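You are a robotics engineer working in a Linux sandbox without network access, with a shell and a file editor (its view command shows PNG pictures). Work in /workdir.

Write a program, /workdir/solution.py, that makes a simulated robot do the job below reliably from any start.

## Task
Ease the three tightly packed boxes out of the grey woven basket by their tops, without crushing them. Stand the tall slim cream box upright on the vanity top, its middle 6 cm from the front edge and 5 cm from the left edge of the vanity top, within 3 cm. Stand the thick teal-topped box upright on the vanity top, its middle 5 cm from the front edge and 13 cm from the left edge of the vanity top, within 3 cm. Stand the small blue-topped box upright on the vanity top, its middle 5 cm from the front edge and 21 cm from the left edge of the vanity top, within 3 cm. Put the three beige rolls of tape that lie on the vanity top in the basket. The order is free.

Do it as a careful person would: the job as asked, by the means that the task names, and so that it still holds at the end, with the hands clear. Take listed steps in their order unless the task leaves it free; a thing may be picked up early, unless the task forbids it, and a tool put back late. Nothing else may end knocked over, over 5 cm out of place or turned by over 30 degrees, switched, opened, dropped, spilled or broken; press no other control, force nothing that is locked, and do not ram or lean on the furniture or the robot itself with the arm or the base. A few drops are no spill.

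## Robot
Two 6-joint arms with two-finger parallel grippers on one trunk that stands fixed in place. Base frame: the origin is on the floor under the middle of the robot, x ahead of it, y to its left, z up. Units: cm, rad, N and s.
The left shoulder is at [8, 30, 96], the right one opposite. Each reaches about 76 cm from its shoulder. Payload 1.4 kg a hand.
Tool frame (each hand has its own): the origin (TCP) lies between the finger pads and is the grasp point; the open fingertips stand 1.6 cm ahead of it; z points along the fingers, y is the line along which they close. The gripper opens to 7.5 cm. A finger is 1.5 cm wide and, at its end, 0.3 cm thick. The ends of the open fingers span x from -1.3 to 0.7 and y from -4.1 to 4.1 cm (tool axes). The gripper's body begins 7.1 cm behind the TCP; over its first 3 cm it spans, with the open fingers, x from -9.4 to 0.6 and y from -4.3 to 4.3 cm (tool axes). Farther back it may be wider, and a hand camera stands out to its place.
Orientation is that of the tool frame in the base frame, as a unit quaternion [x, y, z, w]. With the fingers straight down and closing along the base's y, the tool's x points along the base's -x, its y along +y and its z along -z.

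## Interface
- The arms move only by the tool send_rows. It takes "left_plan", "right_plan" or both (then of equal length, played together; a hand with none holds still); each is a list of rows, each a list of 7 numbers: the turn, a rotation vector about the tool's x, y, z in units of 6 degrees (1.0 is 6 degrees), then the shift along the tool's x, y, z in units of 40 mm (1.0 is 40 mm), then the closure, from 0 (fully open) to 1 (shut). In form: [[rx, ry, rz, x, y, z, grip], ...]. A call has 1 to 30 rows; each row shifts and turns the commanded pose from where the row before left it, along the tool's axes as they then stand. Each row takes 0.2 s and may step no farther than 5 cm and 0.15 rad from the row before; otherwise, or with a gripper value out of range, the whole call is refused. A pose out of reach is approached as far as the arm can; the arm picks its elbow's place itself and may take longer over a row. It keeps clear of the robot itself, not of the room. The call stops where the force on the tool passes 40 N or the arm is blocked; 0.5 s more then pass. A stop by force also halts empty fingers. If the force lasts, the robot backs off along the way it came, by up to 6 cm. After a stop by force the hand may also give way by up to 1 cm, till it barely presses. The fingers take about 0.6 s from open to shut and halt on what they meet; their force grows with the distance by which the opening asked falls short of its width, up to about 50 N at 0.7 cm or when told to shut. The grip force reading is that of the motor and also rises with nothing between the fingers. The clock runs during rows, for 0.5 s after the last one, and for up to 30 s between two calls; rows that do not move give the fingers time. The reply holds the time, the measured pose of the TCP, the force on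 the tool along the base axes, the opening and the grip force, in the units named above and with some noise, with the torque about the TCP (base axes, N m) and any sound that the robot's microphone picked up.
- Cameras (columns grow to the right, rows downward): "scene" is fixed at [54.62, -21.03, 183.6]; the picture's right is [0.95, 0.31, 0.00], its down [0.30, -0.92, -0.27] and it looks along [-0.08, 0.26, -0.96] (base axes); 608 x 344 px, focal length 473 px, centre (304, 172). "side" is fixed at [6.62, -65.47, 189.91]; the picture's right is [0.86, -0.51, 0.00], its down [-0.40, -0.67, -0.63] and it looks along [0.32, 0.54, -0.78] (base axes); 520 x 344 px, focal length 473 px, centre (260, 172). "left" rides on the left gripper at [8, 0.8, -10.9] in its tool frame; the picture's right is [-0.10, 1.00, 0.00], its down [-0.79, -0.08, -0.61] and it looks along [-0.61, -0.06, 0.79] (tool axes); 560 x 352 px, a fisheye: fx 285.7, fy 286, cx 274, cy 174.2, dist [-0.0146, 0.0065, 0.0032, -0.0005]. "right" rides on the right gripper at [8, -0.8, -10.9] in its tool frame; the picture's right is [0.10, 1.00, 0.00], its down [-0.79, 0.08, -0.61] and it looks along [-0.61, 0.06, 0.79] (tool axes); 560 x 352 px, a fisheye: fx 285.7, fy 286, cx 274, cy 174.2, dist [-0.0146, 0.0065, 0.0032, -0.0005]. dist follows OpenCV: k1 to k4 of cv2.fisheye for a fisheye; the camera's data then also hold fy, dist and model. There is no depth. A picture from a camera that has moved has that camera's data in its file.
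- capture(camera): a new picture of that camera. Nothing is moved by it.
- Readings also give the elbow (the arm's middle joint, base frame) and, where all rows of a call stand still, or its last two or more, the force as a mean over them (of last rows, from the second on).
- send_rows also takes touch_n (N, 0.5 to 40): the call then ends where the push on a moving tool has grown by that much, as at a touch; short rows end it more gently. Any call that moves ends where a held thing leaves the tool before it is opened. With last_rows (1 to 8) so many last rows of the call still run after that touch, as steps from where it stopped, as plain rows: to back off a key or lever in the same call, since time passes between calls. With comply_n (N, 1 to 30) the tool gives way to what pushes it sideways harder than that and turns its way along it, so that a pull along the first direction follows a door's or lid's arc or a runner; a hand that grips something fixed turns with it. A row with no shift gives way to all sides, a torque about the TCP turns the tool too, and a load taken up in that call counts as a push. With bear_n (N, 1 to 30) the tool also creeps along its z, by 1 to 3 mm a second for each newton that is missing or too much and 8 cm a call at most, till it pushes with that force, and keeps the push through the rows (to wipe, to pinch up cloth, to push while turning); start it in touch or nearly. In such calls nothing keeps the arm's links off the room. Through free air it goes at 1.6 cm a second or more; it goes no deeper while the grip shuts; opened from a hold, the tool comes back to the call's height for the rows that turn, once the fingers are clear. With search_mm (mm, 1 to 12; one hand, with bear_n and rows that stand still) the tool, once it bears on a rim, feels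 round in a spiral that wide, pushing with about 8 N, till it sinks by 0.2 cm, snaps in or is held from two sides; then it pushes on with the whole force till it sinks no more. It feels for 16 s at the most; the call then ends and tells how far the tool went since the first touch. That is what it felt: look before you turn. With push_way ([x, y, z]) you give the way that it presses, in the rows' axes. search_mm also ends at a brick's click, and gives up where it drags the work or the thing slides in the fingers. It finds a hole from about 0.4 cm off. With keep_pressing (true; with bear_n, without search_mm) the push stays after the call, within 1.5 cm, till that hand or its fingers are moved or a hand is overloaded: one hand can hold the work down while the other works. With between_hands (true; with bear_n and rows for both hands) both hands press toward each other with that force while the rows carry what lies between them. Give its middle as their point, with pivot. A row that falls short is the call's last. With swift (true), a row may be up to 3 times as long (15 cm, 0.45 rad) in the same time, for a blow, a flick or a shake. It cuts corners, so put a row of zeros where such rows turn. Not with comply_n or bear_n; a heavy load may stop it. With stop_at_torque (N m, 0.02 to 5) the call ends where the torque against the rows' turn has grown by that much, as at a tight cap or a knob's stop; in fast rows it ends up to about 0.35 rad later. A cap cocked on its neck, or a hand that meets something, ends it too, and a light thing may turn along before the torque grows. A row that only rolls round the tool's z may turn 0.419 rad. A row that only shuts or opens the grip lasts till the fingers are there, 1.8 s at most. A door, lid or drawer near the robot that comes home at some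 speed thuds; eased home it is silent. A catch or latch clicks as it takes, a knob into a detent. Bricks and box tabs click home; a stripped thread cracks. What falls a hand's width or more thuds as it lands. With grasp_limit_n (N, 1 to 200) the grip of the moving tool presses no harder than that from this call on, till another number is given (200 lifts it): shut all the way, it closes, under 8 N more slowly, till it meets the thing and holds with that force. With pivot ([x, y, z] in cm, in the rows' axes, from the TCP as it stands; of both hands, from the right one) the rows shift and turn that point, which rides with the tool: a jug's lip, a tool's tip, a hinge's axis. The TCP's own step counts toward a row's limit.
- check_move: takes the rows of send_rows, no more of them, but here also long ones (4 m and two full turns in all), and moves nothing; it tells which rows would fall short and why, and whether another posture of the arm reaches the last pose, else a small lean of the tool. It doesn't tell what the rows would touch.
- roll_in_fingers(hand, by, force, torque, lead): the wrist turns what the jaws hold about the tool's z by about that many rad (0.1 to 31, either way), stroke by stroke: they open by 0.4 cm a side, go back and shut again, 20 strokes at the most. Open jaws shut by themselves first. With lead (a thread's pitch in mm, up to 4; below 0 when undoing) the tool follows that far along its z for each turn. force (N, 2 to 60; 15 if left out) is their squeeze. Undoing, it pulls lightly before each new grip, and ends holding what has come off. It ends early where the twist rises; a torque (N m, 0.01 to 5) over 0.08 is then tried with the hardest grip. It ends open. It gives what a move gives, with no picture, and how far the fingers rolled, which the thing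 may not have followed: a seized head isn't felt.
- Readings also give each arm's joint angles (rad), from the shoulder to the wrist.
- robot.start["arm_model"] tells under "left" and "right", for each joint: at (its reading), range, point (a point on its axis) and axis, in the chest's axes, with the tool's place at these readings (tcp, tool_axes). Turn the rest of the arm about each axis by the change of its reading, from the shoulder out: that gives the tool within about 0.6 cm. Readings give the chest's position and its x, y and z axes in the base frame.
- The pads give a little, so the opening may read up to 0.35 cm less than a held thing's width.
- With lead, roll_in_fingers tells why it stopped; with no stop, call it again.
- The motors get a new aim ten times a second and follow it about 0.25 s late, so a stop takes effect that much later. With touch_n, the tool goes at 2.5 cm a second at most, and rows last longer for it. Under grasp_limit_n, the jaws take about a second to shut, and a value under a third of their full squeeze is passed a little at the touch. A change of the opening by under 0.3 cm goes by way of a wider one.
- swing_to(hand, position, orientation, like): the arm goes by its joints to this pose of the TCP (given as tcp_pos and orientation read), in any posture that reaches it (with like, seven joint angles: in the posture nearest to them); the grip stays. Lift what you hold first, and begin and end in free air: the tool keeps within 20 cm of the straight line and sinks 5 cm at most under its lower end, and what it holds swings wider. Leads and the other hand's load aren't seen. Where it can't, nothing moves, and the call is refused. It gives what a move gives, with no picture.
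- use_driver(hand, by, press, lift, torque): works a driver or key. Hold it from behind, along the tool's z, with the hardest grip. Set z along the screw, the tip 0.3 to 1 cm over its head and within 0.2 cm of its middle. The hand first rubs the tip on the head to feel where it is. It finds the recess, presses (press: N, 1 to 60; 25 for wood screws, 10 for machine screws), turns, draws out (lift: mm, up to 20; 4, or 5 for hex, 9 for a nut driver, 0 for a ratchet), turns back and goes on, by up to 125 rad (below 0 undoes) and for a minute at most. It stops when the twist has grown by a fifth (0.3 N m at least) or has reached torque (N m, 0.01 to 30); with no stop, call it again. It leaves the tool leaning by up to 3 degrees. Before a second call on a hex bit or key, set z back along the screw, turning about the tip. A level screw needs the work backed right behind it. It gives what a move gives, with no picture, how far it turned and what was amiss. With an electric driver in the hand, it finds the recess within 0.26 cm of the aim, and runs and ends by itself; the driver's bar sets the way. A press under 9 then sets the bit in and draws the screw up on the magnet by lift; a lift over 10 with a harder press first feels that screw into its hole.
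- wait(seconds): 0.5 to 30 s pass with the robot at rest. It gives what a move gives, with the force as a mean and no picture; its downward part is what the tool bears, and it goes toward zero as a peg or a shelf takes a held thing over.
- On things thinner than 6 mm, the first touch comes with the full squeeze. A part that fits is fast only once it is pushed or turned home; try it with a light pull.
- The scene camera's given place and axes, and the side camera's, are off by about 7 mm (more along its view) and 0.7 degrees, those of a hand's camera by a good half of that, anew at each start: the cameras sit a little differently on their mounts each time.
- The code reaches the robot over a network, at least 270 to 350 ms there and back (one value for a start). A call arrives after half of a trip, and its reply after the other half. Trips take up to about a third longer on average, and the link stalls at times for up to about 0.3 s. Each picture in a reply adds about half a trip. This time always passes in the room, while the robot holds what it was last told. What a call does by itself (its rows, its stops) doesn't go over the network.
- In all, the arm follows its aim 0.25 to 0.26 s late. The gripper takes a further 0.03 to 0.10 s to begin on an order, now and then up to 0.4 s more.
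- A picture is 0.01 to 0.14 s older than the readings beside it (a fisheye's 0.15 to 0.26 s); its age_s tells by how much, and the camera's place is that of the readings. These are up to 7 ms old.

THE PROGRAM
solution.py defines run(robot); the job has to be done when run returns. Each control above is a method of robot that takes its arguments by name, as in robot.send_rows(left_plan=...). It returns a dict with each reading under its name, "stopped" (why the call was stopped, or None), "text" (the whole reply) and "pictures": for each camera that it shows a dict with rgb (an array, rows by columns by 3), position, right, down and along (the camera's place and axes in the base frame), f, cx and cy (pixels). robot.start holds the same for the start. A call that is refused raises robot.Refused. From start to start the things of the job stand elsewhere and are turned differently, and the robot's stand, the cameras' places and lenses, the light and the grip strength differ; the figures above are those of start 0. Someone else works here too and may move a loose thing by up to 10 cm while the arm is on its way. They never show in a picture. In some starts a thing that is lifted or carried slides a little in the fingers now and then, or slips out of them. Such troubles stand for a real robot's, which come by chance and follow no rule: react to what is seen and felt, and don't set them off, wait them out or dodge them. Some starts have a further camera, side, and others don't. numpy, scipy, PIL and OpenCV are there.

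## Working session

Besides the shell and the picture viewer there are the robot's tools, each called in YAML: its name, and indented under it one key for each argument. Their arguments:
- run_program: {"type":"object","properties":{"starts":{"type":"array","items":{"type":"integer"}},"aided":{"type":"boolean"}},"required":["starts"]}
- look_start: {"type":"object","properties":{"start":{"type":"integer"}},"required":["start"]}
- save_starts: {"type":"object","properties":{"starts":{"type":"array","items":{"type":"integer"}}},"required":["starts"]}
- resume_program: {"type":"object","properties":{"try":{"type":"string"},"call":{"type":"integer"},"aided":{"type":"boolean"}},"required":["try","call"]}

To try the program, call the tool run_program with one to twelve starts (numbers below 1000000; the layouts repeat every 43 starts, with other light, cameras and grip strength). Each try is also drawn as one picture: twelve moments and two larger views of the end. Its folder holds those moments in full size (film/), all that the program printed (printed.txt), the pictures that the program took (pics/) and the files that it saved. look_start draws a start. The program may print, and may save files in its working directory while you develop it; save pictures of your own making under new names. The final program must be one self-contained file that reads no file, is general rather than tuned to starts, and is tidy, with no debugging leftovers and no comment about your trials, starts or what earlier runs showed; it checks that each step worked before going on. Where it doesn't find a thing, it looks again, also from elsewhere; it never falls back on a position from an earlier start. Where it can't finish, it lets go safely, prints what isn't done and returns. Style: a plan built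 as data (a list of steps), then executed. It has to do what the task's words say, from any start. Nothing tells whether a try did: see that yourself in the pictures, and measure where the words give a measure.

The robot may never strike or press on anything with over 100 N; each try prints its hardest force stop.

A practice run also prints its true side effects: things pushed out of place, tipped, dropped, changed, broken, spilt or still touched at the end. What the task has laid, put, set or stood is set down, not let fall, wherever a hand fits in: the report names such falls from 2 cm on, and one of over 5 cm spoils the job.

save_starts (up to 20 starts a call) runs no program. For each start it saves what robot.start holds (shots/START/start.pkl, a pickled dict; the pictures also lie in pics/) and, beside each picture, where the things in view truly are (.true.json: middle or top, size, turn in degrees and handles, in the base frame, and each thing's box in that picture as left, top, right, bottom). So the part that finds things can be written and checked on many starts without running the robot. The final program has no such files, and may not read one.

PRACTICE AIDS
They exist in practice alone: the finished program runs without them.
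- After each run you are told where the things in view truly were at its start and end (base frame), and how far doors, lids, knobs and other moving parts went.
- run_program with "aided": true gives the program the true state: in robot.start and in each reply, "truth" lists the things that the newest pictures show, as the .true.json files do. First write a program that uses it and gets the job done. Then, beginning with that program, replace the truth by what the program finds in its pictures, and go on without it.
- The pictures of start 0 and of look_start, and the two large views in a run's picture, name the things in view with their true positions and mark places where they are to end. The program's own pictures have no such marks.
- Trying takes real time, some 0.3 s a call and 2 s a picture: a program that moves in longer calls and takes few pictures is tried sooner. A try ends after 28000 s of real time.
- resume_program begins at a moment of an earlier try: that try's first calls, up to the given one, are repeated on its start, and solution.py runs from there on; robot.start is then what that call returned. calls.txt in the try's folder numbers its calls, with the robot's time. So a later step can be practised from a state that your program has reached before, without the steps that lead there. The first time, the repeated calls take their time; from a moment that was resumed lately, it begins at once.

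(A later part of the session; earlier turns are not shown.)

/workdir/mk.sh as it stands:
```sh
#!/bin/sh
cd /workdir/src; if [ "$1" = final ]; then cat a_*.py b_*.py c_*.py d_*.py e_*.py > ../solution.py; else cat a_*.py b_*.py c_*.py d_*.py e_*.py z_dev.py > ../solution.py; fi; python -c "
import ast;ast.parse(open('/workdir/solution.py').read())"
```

run_program:
  starts: [1042,1067,1086,1056,1064,1062,1087,1077]
  aided: true

```text
start 1042: the program ran to its end; ended at 339 s after 196 calls; force stops 0; side effects: none; picture: runs/046_start1042/film.png
truly, at the start (base frame, cm): scent refill box middle [62.2, 6.2, 94.5], turned 0.0 degrees; vanity top left end top [61.0, 13.5, 85.0], turned -90.0 degrees; cotton buds box middle [62.2, 10.6, 92.8], turned 0.0 degrees; gauze box middle [62.2, 3.3, 90.3], turned 0.0 degrees; plaster tape roll middle [55.5, -2.5, 85.8], turned -90.0 degrees; woven basket middle [62.2, 7.5, 89.4], turned -90.0 degrees; plaster tape roll middle [49.7, -3.5, 85.8], turned -90.0 degrees; plaster tape roll middle [50.3, -11.3, 85.8], turned 12.0 degrees; hand brush middle [40.2, 53.2, 74.8], turned -90.0 degrees; dustpan middle [43.2, 53.2, 73.6], turned -90.0 degrees; hand cream sachet middle [60.0, -60.0, 85.2], turned -90.0 degrees; squeezed toothpaste tube middle [51.9, -69.0, 85.9], turned -90.0 degrees; candle glass middle [54.8, 40.8, 111.7], turned -90.0 degrees; squeezed toothpaste tube cap middle [58.8, -69.0, 86.7], turned -90.0 degrees; first aid tin middle [51.2, 51.8, 111.1], turned -90.0 degrees
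truly, at the end (base frame, cm): scent refill box middle [52.0, 20.6, 94.1], turned 13.0 degrees; vanity top left end top [61.0, 13.5, 85.0], turned -90.0 degrees; cotton buds box middle [51.7, 13.0, 92.4], turned 4.0 degrees; gauze box middle [51.8, 5.1, 89.9], turned 0.0 degrees; plaster tape roll middle [64.1, 8.2, 87.8], turned -72.0 degrees; woven basket middle [61.7, 7.7, 89.4], turned -91.0 degrees; plaster tape roll middle [64.3, 7.9, 86.2], turned -66.0 degrees; plaster tape roll middle [59.9, 4.9, 86.2], turned 166.0 degrees; candle glass middle [54.8, 40.8, 111.7], turned -90.0 degrees; room spray bottle middle [55.4, 28.3, 117.9], turned -160.0 degrees; first aid tin middle [51.2, 51.8, 111.1], turned -90.0 degrees; first aid tin lid middle [51.2, 51.8, 115.5], turned to -0.0 degrees (shut 0.0, open 100.0); spray trigger middle [54.5, 30.8, 123.8], turned to -0.0 degrees (shut 0.0, open 22.0); eucalyptus lotion bottle middle [61.5, 50.2, 115.9], turned -70.0 degrees; toothpaste box middle [53.4, 61.4, 113.0], turned -87.0 degrees; hand brush middle [40.2, 53.2, 74.8], turned -90.0 degrees
truly, parts that move: first aid tin lid turns from 0 (shut) to 100 (open) degrees: -0 at the start, -0 to -0 on the way, -0 at the end; spray trigger turns from 0 (shut) to 22 (open) degrees: -0 at the start, -0 to -0 on the way, -0 at the end; soap dispenser pump slides from 0 (shut) to 14 (open) mm: -0 at the start, -0 to -0 on the way, -0 at the end; heater stop valve turns from 0 (shut) to 90 (open) degrees: 90 at the start, 90 to 90 on the way, 90 at the end; left vanity door turns from 0 (shut) to 88 (open) degrees: 0 at the start, 0 to 0 on the way, 0 at the end; basin tap lever turns from 0 (shut) to 25 (open) degrees: -0 at the start, -0 to -0 on the way, -0 at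 the end

start 1067: the program ran to its end; ended at 350 s after 190 calls; force stops 0; side effects: none; picture: runs/046_start1067/film.png
truly, at the start (base frame, cm): scent refill box middle [62.2, 2.7, 94.5], turned 0.0 degrees; vanity top left end top [61.0, 8.5, 85.0], turned -90.0 degrees; cotton buds box middle [62.2, 7.1, 92.8], turned 0.0 degrees; gauze box middle [62.2, -0.2, 90.3], turned 0.0 degrees; plaster tape roll middle [55.5, -6.0, 85.8], turned -90.0 degrees; woven basket middle [62.2, 4.0, 89.4], turned -90.0 degrees; plaster tape roll middle [49.7, -7.0, 85.8], turned -90.0 degrees; plaster tape roll middle [49.7, -17.4, 85.8], turned -9.0 degrees; hand brush middle [40.2, 48.2, 74.8], turned -90.0 degrees; dustpan middle [43.2, 48.2, 73.6], turned -90.0 degrees; hand cream sachet middle [60.0, -65.0, 85.2], turned -90.0 degrees
truly, at the end (base frame, cm): scent refill box middle [51.4, 14.9, 94.1], turned 14.0 degrees; vanity top left end top [61.0, 8.5, 85.0], turned -90.0 degrees; cotton buds box middle [51.2, 7.9, 92.4], turned 6.0 degrees; gauze box middle [51.2, -0.1, 89.9], turned 2.0 degrees; plaster tape roll middle [61.6, 7.9, 87.6], turned -65.0 degrees; woven basket middle [61.9, 4.3, 89.4], turned -90.0 degrees; plaster tape roll middle [62.8, 4.6, 86.2], turned -79.0 degrees; plaster tape roll middle [62.1, 3.2, 87.8], turned 66.0 degrees; candle glass middle [54.8, 35.8, 111.7], turned -90.0 degrees; first aid tin middle [51.2, 46.8, 111.1], turned -90.0 degrees; first aid tin lid middle [51.2, 46.8, 115.5], turned to -0.0 degrees (shut 0.0, open 100.0); room spray bottle middle [55.4, 23.3, 117.9], turned -160.0 degrees; spray trigger middle [54.5, 25.8, 123.8], turned to -0.0 degrees (shut 0.0, open 22.0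); toothpaste box middle [53.4, 56.4, 113.0], turned -87.0 degrees; hand brush middle [40.2, 48.2, 74.8], turned -90.0 degrees; eucalyptus lotion bottle middle [61.5, 45.2, 115.9], turned -70.0 degrees
truly, parts that move: spray trigger turns from 0 (shut) to 22 (open) degrees: -0 at the start, -0 to -0 on the way, -0 at the end; soap dispenser pump slides from 0 (shut) to 14 (open) mm: -0 at the start, -0 to -0 on the way, -0 at the end; heater stop valve turns from 0 (shut) to 90 (open) degrees: 90 at the start, 90 to 90 on the way, 90 at the end; first aid tin lid turns from 0 (shut) to 100 (open) degrees: -0 at the start, -0 to -0 on the way, -0 at the end; green purge knob turns from 0 (shut) to 90 (open) degrees: 0 at the start, 0 to 0 on the way, 0 at the end; left vanity door turns from 0 (shut) to 88 (open) degrees: 0 at the start, 0 to 0 on the way, 0 at the end; basin tap lever turns from 0 (shut) to 25 (open) degrees: -0 at the start, -0 to -0 on the way, -0 at the end; basin tap heat collar turns from 45 (shut) to -45 (open) degrees: 0 at the start, 0 to 0 on the way, 0 at the end

start 1086: the program ran to its end; ended at 337 s after 195 calls; force stops 0; side effects: none; picture: runs/046_start1086/film.png
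truly, at the start (base frame, cm): scent refill box middle [62.2, 11.2, 94.5], turned 0.0 degrees; vanity top left end top [61.0, 18.5, 85.0], turned -90.0 degrees; cotton buds box middle [62.2, 15.6, 92.8], turned 0.0 degrees; gauze box middle [62.2, 8.3, 90.3], turned 0.0 degrees; plaster tape roll middle [55.5, 2.5, 85.8], turned -90.0 degrees; woven basket middle [62.2, 12.5, 89.4], turned -90.0 degrees; plaster tape roll middle [49.7, 1.5, 85.8], turned -90.0 degrees; plaster tape roll middle [49.3, -6.8, 85.8], turned 14.0 degrees; hand cream sachet middle [60.0, -55.0, 85.2], turned -90.0 degrees; room spray bottle middle [55.4, 33.3, 117.9], turned -160.0 degrees; candle glass middle [54.8, 45.8, 111.7], turned -90.0 degrees; squeezed toothpaste tube middle [51.9, -64.0, 85.9], turned -90.0 degrees; squeezed toothpaste tube cap middle [58.8, -64.0, 86.7], turned -90.0 degrees; first aid tin middle [51.2, 56.8, 111.1], turned -90.0 degrees; hand brush middle [40.2, 58.2, 74.8], turned -90.0 degrees; dustpan middle [43.2, 58.2, 73.6], turned -90.0 degrees
truly, at the end (base frame, cm): scent refill box middle [51.7, 25.4, 94.1], turned 13.0 degrees; vanity top left end top [61.0, 18.5, 85.0], turned -90.0 degrees; cotton buds box middle [51.3, 17.7, 92.4], turned 1.0 degrees; gauze box middle [51.8, 9.7, 89.9], turned 0.0 degrees; plaster tape roll middle [63.5, 11.2, 89.4], turned -78.0 degrees; woven basket middle [61.8, 12.7, 89.4], turned -90.0 degrees; plaster tape roll middle [63.0, 12.6, 87.8], turned -56.0 degrees; room spray bottle middle [55.4, 33.3, 117.9], turned -160.0 degrees; squeezed toothpaste tube middle [51.9, -64.0, 85.9], turned -90.0 degrees; spray trigger middle [54.5, 35.8, 123.8], turned to -0.0 degrees (shut 0.0, open 22.0); hand cream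 sachet middle [60.0, -55.0, 85.2], turned -90.0 degrees; squeezed toothpaste tube cap middle [58.8, -64.0, 86.7], turned -90.0 degrees; candle glass middle [54.8, 45.8, 111.7], turned -90.0 degrees
truly, parts that move: first aid tin lid turns from 0 (shut) to 100 (open) degrees: -0 at the start, -0 to -0 on the way, -0 at the end; spray trigger turns from 0 (shut) to 22 (open) degrees: -0 at the start, -0 to -0 on the way, -0 at the end; soap dispenser pump slides from 0 (shut) to 14 (open) mm: -0 at the start, -0 to -0 on the way, -0 at the end; basin tap lever turns from 0 (shut) to 25 (open) degrees: -0 at the start, -0 to -0 on the way, -0 at the end; left vanity door turns from 0 (shut) to 88 (open) degrees: 0 at the start, 0 to 0 on the way, 0 at the end; basin tap heat collar turns from 45 (shut) to -45 (open) degrees: 0 at the start, 0 to 0 on the way, 0 at the end

start 1056: the program ran to its end; ended at 359 s after 207 calls; force stops 0; side effects: none; picture: runs/046_start1056/film.png
truly, at the start (base frame, cm): scent refill box middle [67.2, -2.9, 94.5], turned 0.0 degrees; vanity top left end top [66.0, 3.5, 85.0], turned -90.0 degrees; cotton buds box middle [67.2, 1.5, 92.8], turned 0.0 degrees; gauze box middle [67.2, -5.8, 90.3], turned 0.0 degrees; plaster tape roll middle [60.5, -11.6, 85.8], turned -90.0 degrees; woven basket middle [67.2, -1.6, 89.4], turned -90.0 degrees; plaster tape roll middle [54.7, -12.6, 85.8], turned -90.0 degrees; plaster tape roll middle [55.5, -21.0, 85.8], turned 84.0 degrees; hand brush middle [45.2, 43.2, 74.8], turned -90.0 degrees; dustpan middle [48.2, 43.2, 73.6], turned -90.0 degrees; first aid tin middle [56.2, 41.8, 111.1], turned -90.0 degrees; candle glass middle [59.8, 30.8, 111.7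], turned -90.0 degrees; first aid tin lid middle [56.2, 41.8, 115.5], turned to -0.0 degrees (shut 0.0, open 100.0); room spray bottle middle [60.4, 18.3, 117.9], turned -160.0 degrees
truly, at the end (base frame, cm): scent refill box middle [57.3, 10.7, 94.1], turned 13.0 degrees; vanity top left end top [66.0, 3.5, 85.0], turned -90.0 degrees; cotton buds box middle [56.7, 3.1, 92.4], turned 5.0 degrees; gauze box middle [56.3, -4.9, 89.9], turned -1.0 degrees; plaster tape roll middle [69.6, 0.4, 89.4], turned -68.0 degrees; woven basket middle [67.0, -1.3, 89.4], turned -90.0 degrees; plaster tape roll middle [68.3, -0.6, 87.8], turned -62.0 degrees; plaster tape roll middle [66.7, -0.5, 86.2], turned 171.0 degrees; first aid tin middle [56.2, 41.8, 111.1], turned -90.0 degrees; candle glass middle [59.8, 30.8, 111.7], turned -90.0 degrees; first aid tin lid middle [56.2, 41.8, 115.5], turned to -0.0 degrees (shut 0.0, open 100.0); room spray bottle middle [60.4, 18.3, 117.9], turned -160.0 degrees; toothpaste box middle [58.4, 51.4, 113.0], turned -87.0 degrees; hand brush middle [45.2, 43.2, 74.8], turned -90.0 degrees; spray trigger middle [59.5, 20.8, 123.8], turned to -0.0 degrees (shut 0.0, open 22.0); dustpan middle [48.2, 43.2, 73.6], turned -90.0 degrees
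truly, parts that move: first aid tin lid turns from 0 (shut) to 100 (open) degrees: -0 at the start, -0 to -0 on the way, -0 at the end; spray trigger turns from 0 (shut) to 22 (open) degrees: -0 at the start, -0 to -0 on the way, -0 at the end; soap dispenser pump slides from 0 (shut) to 14 (open) mm: -0 at the start, -0 to -0 on the way, -0 at the end; green purge knob turns from 0 (shut) to 90 (open) degrees: 0 at the start, 0 to 0 on the way, 0 at the end; basin tap lever turns from 0 (shut) to 25 (open) degrees: -0 at the start, -0 to -0 on the way, -0 at the end; left vanity door turns from 0 (shut) to 88 (open) degrees: 0 at the start, 0 to 0 on the way, 0 at the end

start 1064: the program ran to its end; ended at 351 s after 198 calls; force stops 0; side effects: none; picture: runs/046_start1064/film.png
truly, at the start (base frame, cm): scent refill box middle [62.2, 6.2, 94.5], turned 0.0 degrees; vanity top left end top [61.0, 13.5, 85.0], turned -90.0 degrees; cotton buds box middle [62.2, 10.6, 92.8], turned 0.0 degrees; gauze box middle [62.2, 3.3, 90.3], turned 0.0 degrees; plaster tape roll middle [55.5, -2.5, 85.8], turned -90.0 degrees; woven basket middle [62.2, 7.5, 89.4], turned -90.0 degrees; plaster tape roll middle [49.7, -3.5, 85.8], turned -90.0 degrees; plaster tape roll middle [49.0, -15.1, 85.8], turned -87.0 degrees; hand brush middle [40.2, 53.2, 74.8], turned -90.0 degrees; dustpan middle [43.2, 53.2, 73.6], turned -90.0 degrees; hand cream sachet middle [60.0, -60.0, 85.2], turned -90.0 degrees; squeezed toothpaste tube middle [51.9, -69.0, 85.9], turned -90.0 degrees; candle glass middle [54.8, 40.8, 111.7], turned -90.0 degrees; squeezed toothpaste tube cap middle [58.8, -69.0, 86.7], turned -90.0 degrees; first aid tin middle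 [51.2, 51.8, 111.1], turned -90.0 degrees
truly, at the end (base frame, cm): scent refill box middle [52.1, 19.9, 94.1], turned 13.0 degrees; vanity top left end top [61.0, 13.5, 85.0], turned -90.0 degrees; cotton buds box middle [51.3, 12.6, 92.4], turned 3.0 degrees; gauze box middle [51.9, 5.0, 89.9], turned 1.0 degrees; plaster tape roll middle [64.0, 8.3, 87.8], turned -38.0 degrees; woven basket middle [61.8, 7.8, 89.4], turned -90.0 degrees; plaster tape roll middle [62.7, 7.5, 86.2], turned -50.0 degrees; plaster tape roll middle [59.7, 11.1, 87.1], turned -143.0 degrees; candle glass middle [54.8, 40.8, 111.7], turned -90.0 degrees; room spray bottle middle [55.4, 28.3, 117.9], turned -160.0 degrees; first aid tin middle [51.2, 51.8, 111.1], turned -90.0 degrees; first aid tin lid middle [51.2, 51.8, 115.5], turned to -0.0 degrees (shut 0.0, open 100.0); spray trigger middle [54.5, 30.8, 123.8], turned to -0.0 degrees (shut 0.0, open 22.0); hand brush middle [40.2, 53.2, 74.8], turned -90.0 degrees; toothpaste box middle [53.4, 61.4, 113.0], turned -87.0 degrees; eucalyptus lotion bottle middle [61.5, 50.2, 115.9], turned -70.0 degrees
truly, parts that move: spray trigger turns from 0 (shut) to 22 (open) degrees: -0 at the start, -0 to -0 on the way, -0 at the end; soap dispenser pump slides from 0 (shut) to 14 (open) mm: -0 at the start, -0 to -0 on the way, -0 at the end; first aid tin lid turns from 0 (shut) to 100 (open) degrees: -0 at the start, -0 to -0 on the way, -0 at the end; left vanity door turns from 0 (shut) to 88 (open) degrees: 0 at the start, 0 to 0 on the way, 0 at the end; basin tap lever turns from 0 (shut) to 25 (open) degrees: -0 at the start, -0 to -0 on the way, -0 at the end

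start 1062: the program ran to its end; ended at 349 s after 205 calls; force stops 0; side effects: none; picture: runs/046_start1062/film.png
truly, at the start (base frame, cm): scent refill box middle [72.2, 12.6, 94.5], turned 0.0 degrees; vanity top left end top [71.0, 18.5, 85.0], turned -90.0 degrees; cotton buds box middle [72.2, 17.0, 92.8], turned 0.0 degrees; gauze box middle [72.2, 9.7, 90.3], turned 0.0 degrees; plaster tape roll middle [65.5, 3.9, 85.8], turned -90.0 degrees; woven basket middle [72.2, 13.9, 89.4], turned -90.0 degrees; plaster tape roll middle [59.7, 2.9, 85.8], turned -90.0 degrees; plaster tape roll middle [59.7, -3.1, 85.8], turned -90.0 degrees; hand cream sachet middle [70.0, -55.0, 85.2], turned -90.0 degrees; hand brush middle [50.2, 58.2, 74.8], turned -90.0 degrees; squeezed toothpaste tube middle [61.9, -64.0, 85.9], turned -90.0 degrees; dustpan middle [53.2, 58.2, 73.6], turned -90.0 degrees; candle glass middle [64.8, 45.8, 111.7], turned -90.0 degrees; room spray bottle middle [65.4, 33.3, 117.9], turned -160.0 degrees; squeezed toothpaste tube cap middle [68.8, -64.0, 86.7], turned -90.0 degrees
truly, at the end (base frame, cm): scent refill box middle [62.4, 25.5, 94.1], turned 12.0 degrees; vanity top left end top [71.0, 18.5, 85.0], turned -90.0 degrees; cotton buds box middle [61.5, 17.9, 92.4], turned 3.0 degrees; gauze box middle [61.5, 10.3, 89.9], turned 0.0 degrees; plaster tape roll middle [73.3, 13.0, 87.8], turned -84.0 degrees; woven basket middle [71.8, 13.9, 89.4], turned -89.0 degrees; plaster tape roll middle [71.2, 8.8, 87.8], turned -1.0 degrees; plaster tape roll middle [73.8, 14.0, 86.2], turned -17.0 degrees; room spray bottle middle [65.4, 33.3, 117.9], turned -160.0 degrees; spray trigger middle [64.5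, 35.8, 123.8], turned to -0.0 degrees (shut 0.0, open 22.0); candle glass middle [64.8, 45.8, 111.7], turned -90.0 degrees; squeezed toothpaste tube middle [61.9, -64.0, 85.9], turned -90.0 degrees
truly, parts that move: spray trigger turns from 0 (shut) to 22 (open) degrees: -0 at the start, -0 to -0 on the way, -0 at the end; soap dispenser pump slides from 0 (shut) to 14 (open) mm: -0 at the start, -0 to -0 on the way, -0 at the end; first aid tin lid turns from 0 (shut) to 100 (open) degrees: -0 at the start, -0 to -0 on the way, -0 at the end; basin tap lever turns from 0 (shut) to 25 (open) degrees: -0 at the start, -0 to -0 on the way, -0 at the end; left vanity door turns from 0 (shut) to 88 (open) degrees: 0 at the start, 0 to 0 on the way, 0 at the end

start 1087: the program ran to its end; ended at 356 s after 217 calls; force stops 0; side effects: none; picture: runs/046_start1087/film.png
truly, at the start (base frame, cm): scent refill box middle [72.2, 1.2, 94.5], turned 0.0 degrees; vanity top left end top [71.0, 8.5, 85.0], turned -90.0 degrees; cotton buds box middle [72.2, 5.6, 92.8], turned 0.0 degrees; gauze box middle [72.2, -1.7, 90.3], turned 0.0 degrees; plaster tape roll middle [65.5, -7.5, 85.8], turned -90.0 degrees; woven basket middle [72.2, 2.5, 89.4], turned -90.0 degrees; plaster tape roll middle [59.7, -8.5, 85.8], turned -90.0 degrees; plaster tape roll middle [59.0, -16.2, 85.8], turned -180.0 degrees; hand brush middle [50.2, 48.2, 74.8], turned -90.0 degrees; dustpan middle [53.2, 48.2, 73.6], turned -90.0 degrees; candle glass middle [64.8, 35.8, 111.7], turned -90.0 degrees; first aid tin middle [61.2, 46.8, 111.1], turned -90.0 degrees; first aid tin lid middle [61.2, 46.8, 115.5], turned to -0.0 degrees (shut 0.0, open 100.0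); room spray bottle middle [65.4, 23.3, 117.9], turned -160.0 degrees
truly, at the end (base frame, cm): scent refill box middle [62.0, 15.5, 94.1], turned 11.0 degrees; vanity top left end top [71.0, 8.5, 85.0], turned -90.0 degrees; cotton buds box middle [61.6, 8.1, 92.4], turned 3.0 degrees; gauze box middle [61.4, 0.2, 89.9], turned -2.0 degrees; plaster tape roll middle [73.8, -0.2, 87.8], turned -107.0 degrees; woven basket middle [71.9, 2.7, 89.4], turned -90.0 degrees; plaster tape roll middle [70.3, 2.0, 87.8], turned -72.0 degrees; plaster tape roll middle [70.2, 0.4, 86.2], turned -155.0 degrees; room spray bottle middle [65.4, 23.3, 117.9], turned -160.0 degrees; first aid tin middle [61.2, 46.8, 111.1], turned -90.0 degrees; candle glass middle [64.8, 35.8, 111.7], turned -90.0 degrees; spray trigger middle [64.5, 25.8, 123.8], turned to -0.0 degrees (shut 0.0, open 22.0); first aid tin lid middle [61.2, 46.8, 115.5], turned to -0.0 degrees (shut 0.0, open 100.0)
truly, parts that move: first aid tin lid turns from 0 (shut) to 100 (open) degrees: -0 at the start, -0 to -0 on the way, -0 at the end; spray trigger turns from 0 (shut) to 22 (open) degrees: -0 at the start, -0 to -0 on the way, -0 at the end; soap dispenser pump slides from 0 (shut) to 14 (open) mm: -0 at the start, -0 to -0 on the way, -0 at the end; heater stop valve turns from 0 (shut) to 90 (open) degrees: 90 at the start, 90 to 90 on the way, 90 at the end; green purge knob turns from 0 (shut) to 90 (open) degrees: 0 at the start, 0 to 0 on the way, 0 at the end; left vanity door turns from 0 (shut) to 88 (open) degrees: 0 at the start, 0 to 0 on the way, 0 at the end; basin tap lever turns from 0 (shut) to 25 (open) degrees: -0 at the start, -0 to -0 on the way, -0 at the end

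start 1077: the program ran to its end; ended at 337 s after 199 calls; force stops 0; side effects: none; picture: runs/046_start1077/film.png
truly, at the start (base frame, cm): scent refill box middle [67.2, 6.2, 94.5], turned 0.0 degrees; vanity top left end top [66.0, 13.5, 85.0], turned -90.0 degrees; cotton buds box middle [67.2, 10.6, 92.8], turned 0.0 degrees; gauze box middle [67.2, 3.3, 90.3], turned 0.0 degrees; plaster tape roll middle [60.5, -2.5, 85.8], turned -90.0 degrees; woven basket middle [67.2, 7.5, 89.4], turned -90.0 degrees; plaster tape roll middle [54.7, -3.5, 85.8], turned -90.0 degrees; plaster tape roll middle [54.6, -13.3, 85.8], turned -3.0 degrees; hand brush middle [45.2, 53.2, 74.8], turned -90.0 degrees; dustpan middle [48.2, 53.2, 73.6], turned -90.0 degrees; candle glass middle [59.8, 40.8, 111.7], turned -90.0 degrees; hand cream sachet middle [65.0, -60.0, 85.2], turned -90.0 degrees; first aid tin middle [56.2, 51.8, 111.1], turned -90.0 degrees; room spray bottle middle [60.4, 28.3, 117.9], turned -160.0 degrees; squeezed toothpaste tube middle [56.9, -69.0, 85.9], turned -90.0 degrees; first aid tin lid middle [56.2, 51.8, 115.5], turned to -0.0 degrees (shut 0.0, open 100.0)
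truly, at the end (base frame, cm): scent refill box middle [57.3, 20.2, 94.1], turned 13.0 degrees; vanity top left end top [66.0, 13.5, 85.0], turned -90.0 degrees; cotton buds box middle [56.6, 12.9, 92.4], turned 4.0 degrees; gauze box middle [56.5, 5.0, 89.9], turned 0.0 degrees; plaster tape roll middle [68.6, 10.4, 86.2], turned 111.0 degrees; woven basket middle [66.8, 7.7, 89.4], turned -90.0 degrees; plaster tape roll middle [69.3, 6.0, 87.8], turned 24.0 degrees; plaster tape roll middle [64.4, 4.8, 87.8], turned -73.0 degrees; candle glass middle [59.8, 40.8, 111.7], turned -90.0 degrees; room spray bottle middle [60.4, 28.3, 117.9], turned -160.0 degrees; first aid tin middle [56.2, 51.8, 111.1], turned -90.0 degrees; first aid tin lid middle [56.2, 51.8, 115.5], turned to -0.0 degrees (shut 0.0, open 100.0); spray trigger middle [59.5, 30.8, 123.8], turned to -0.0 degrees (shut 0.0, open 22.0); hand brush middle [45.2, 53.2, 74.8], turned -90.0 degrees; toothpaste box middle [58.4, 61.4, 113.0], turned -87.0 degrees
truly, parts that move: first aid tin lid turns from 0 (shut) to 100 (open) degrees: -0 at the start, -0 to -0 on the way, -0 at the end; spray trigger turns from 0 (shut) to 22 (open) degrees: -0 at the start, -0 to -0 on the way, -0 at the end; soap dispenser pump slides from 0 (shut) to 14 (open) mm: -0 at the start, -0 to -0 on the way, -0 at the end; heater stop valve turns from 0 (shut) to 90 (open) degrees: 90 at the start, 90 to 90 on the way, 90 at the end; green purge knob turns from 0 (shut) to 90 (open) degrees: 0 at the start, 0 to 0 on the way, 0 at the end; left vanity door turns from 0 (shut) to 88 (open) degrees: 0 at the start, 0 to 0 on the way, 0 at the end; basin tap lever turns from 0 (shut) to 25 (open) degrees: -0 at the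 start, -0 to -0 on the way, -0 at the end
```

```bash
cd /workdir; ./mk.sh final; n=$(ls runs | tail -1 | cut -c1-3); grep -h -E "NOTE|HEARD" runs/${n}_*/log.txt | sed -E 's/^ *(NOTE|HEARD) [0-9.]+ //; s/[0-9.]+/#/g' | cut -c1-110 | sort | uniq -c | sort -rn | head -20; grep "leant" runs/${n}_*/log.txt | head -20; ./lg2 $n 5
```

```text
      1 the left forearm leant on something, up to # N
runs/046_start1042/log.txt:   NOTE 3.3 the left forearm leant on something, up to 6 N
## /workdir/runs/046_start1042 survey shift [-0.1 -0.8 0.0] F,L off [-0.2 0.1] ['scene', 'side'] [] end t 337.2
## /workdir/runs/046_start1056 survey shift [0.4 -0.8 0.0] F,L off [-0.2 0.1] ['scene', 'side'] []  end t 356.8
    GONE basket #82 2
    seek basket 0.19 [59.5 -0.8 89.4] 6
    seek basket 0.19 [59.5 -0.6 89.4] 9
    seek basket 0.35 [67.3 -2.2 89.4] 0
## /workdir/runs/046_start1062 survey shift [1.2 0.4 0.0] F,L off [-0.1 -0.0] ['scene', 'side'] []  end t 346.6
   TROUBLE in plan_drop the hand cannot get to the basket
   TROUBLE in plan_drop the hand cannot get to the basket
   TROUBLE in plan_drop the hand cannot get to the basket
## /workdir/runs/046_start1064 survey shift [2.3 -0.8 0.0] F,L off [-0.2 -0.0] ['scene', 'side'] [] end t 348.6
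## /workdir/runs/046_start1067 survey shift [0.8 -0.2 0.0] F,L off [-0.6 0.2] ['scene'] [] 6s end t 348.5
## /workdir/runs/046_start1077 survey shift [-0.8 -0.6 0.0] F,L off [-0.1 -0.1] ['scene', 'side'] [ end t 335.4
## /workdir/runs/046_start1086 survey shift [-0.7 -0.2 0.0] F,L off [-0.4 -0.1] ['scene', 'side'] [ end t 334.9
## /workdir/runs/046_start1087 survey shift [0.0 0.4 0.0] F,L off [-0.1 0.1] ['scene', 'side'] [] 7 end t 353.8
```

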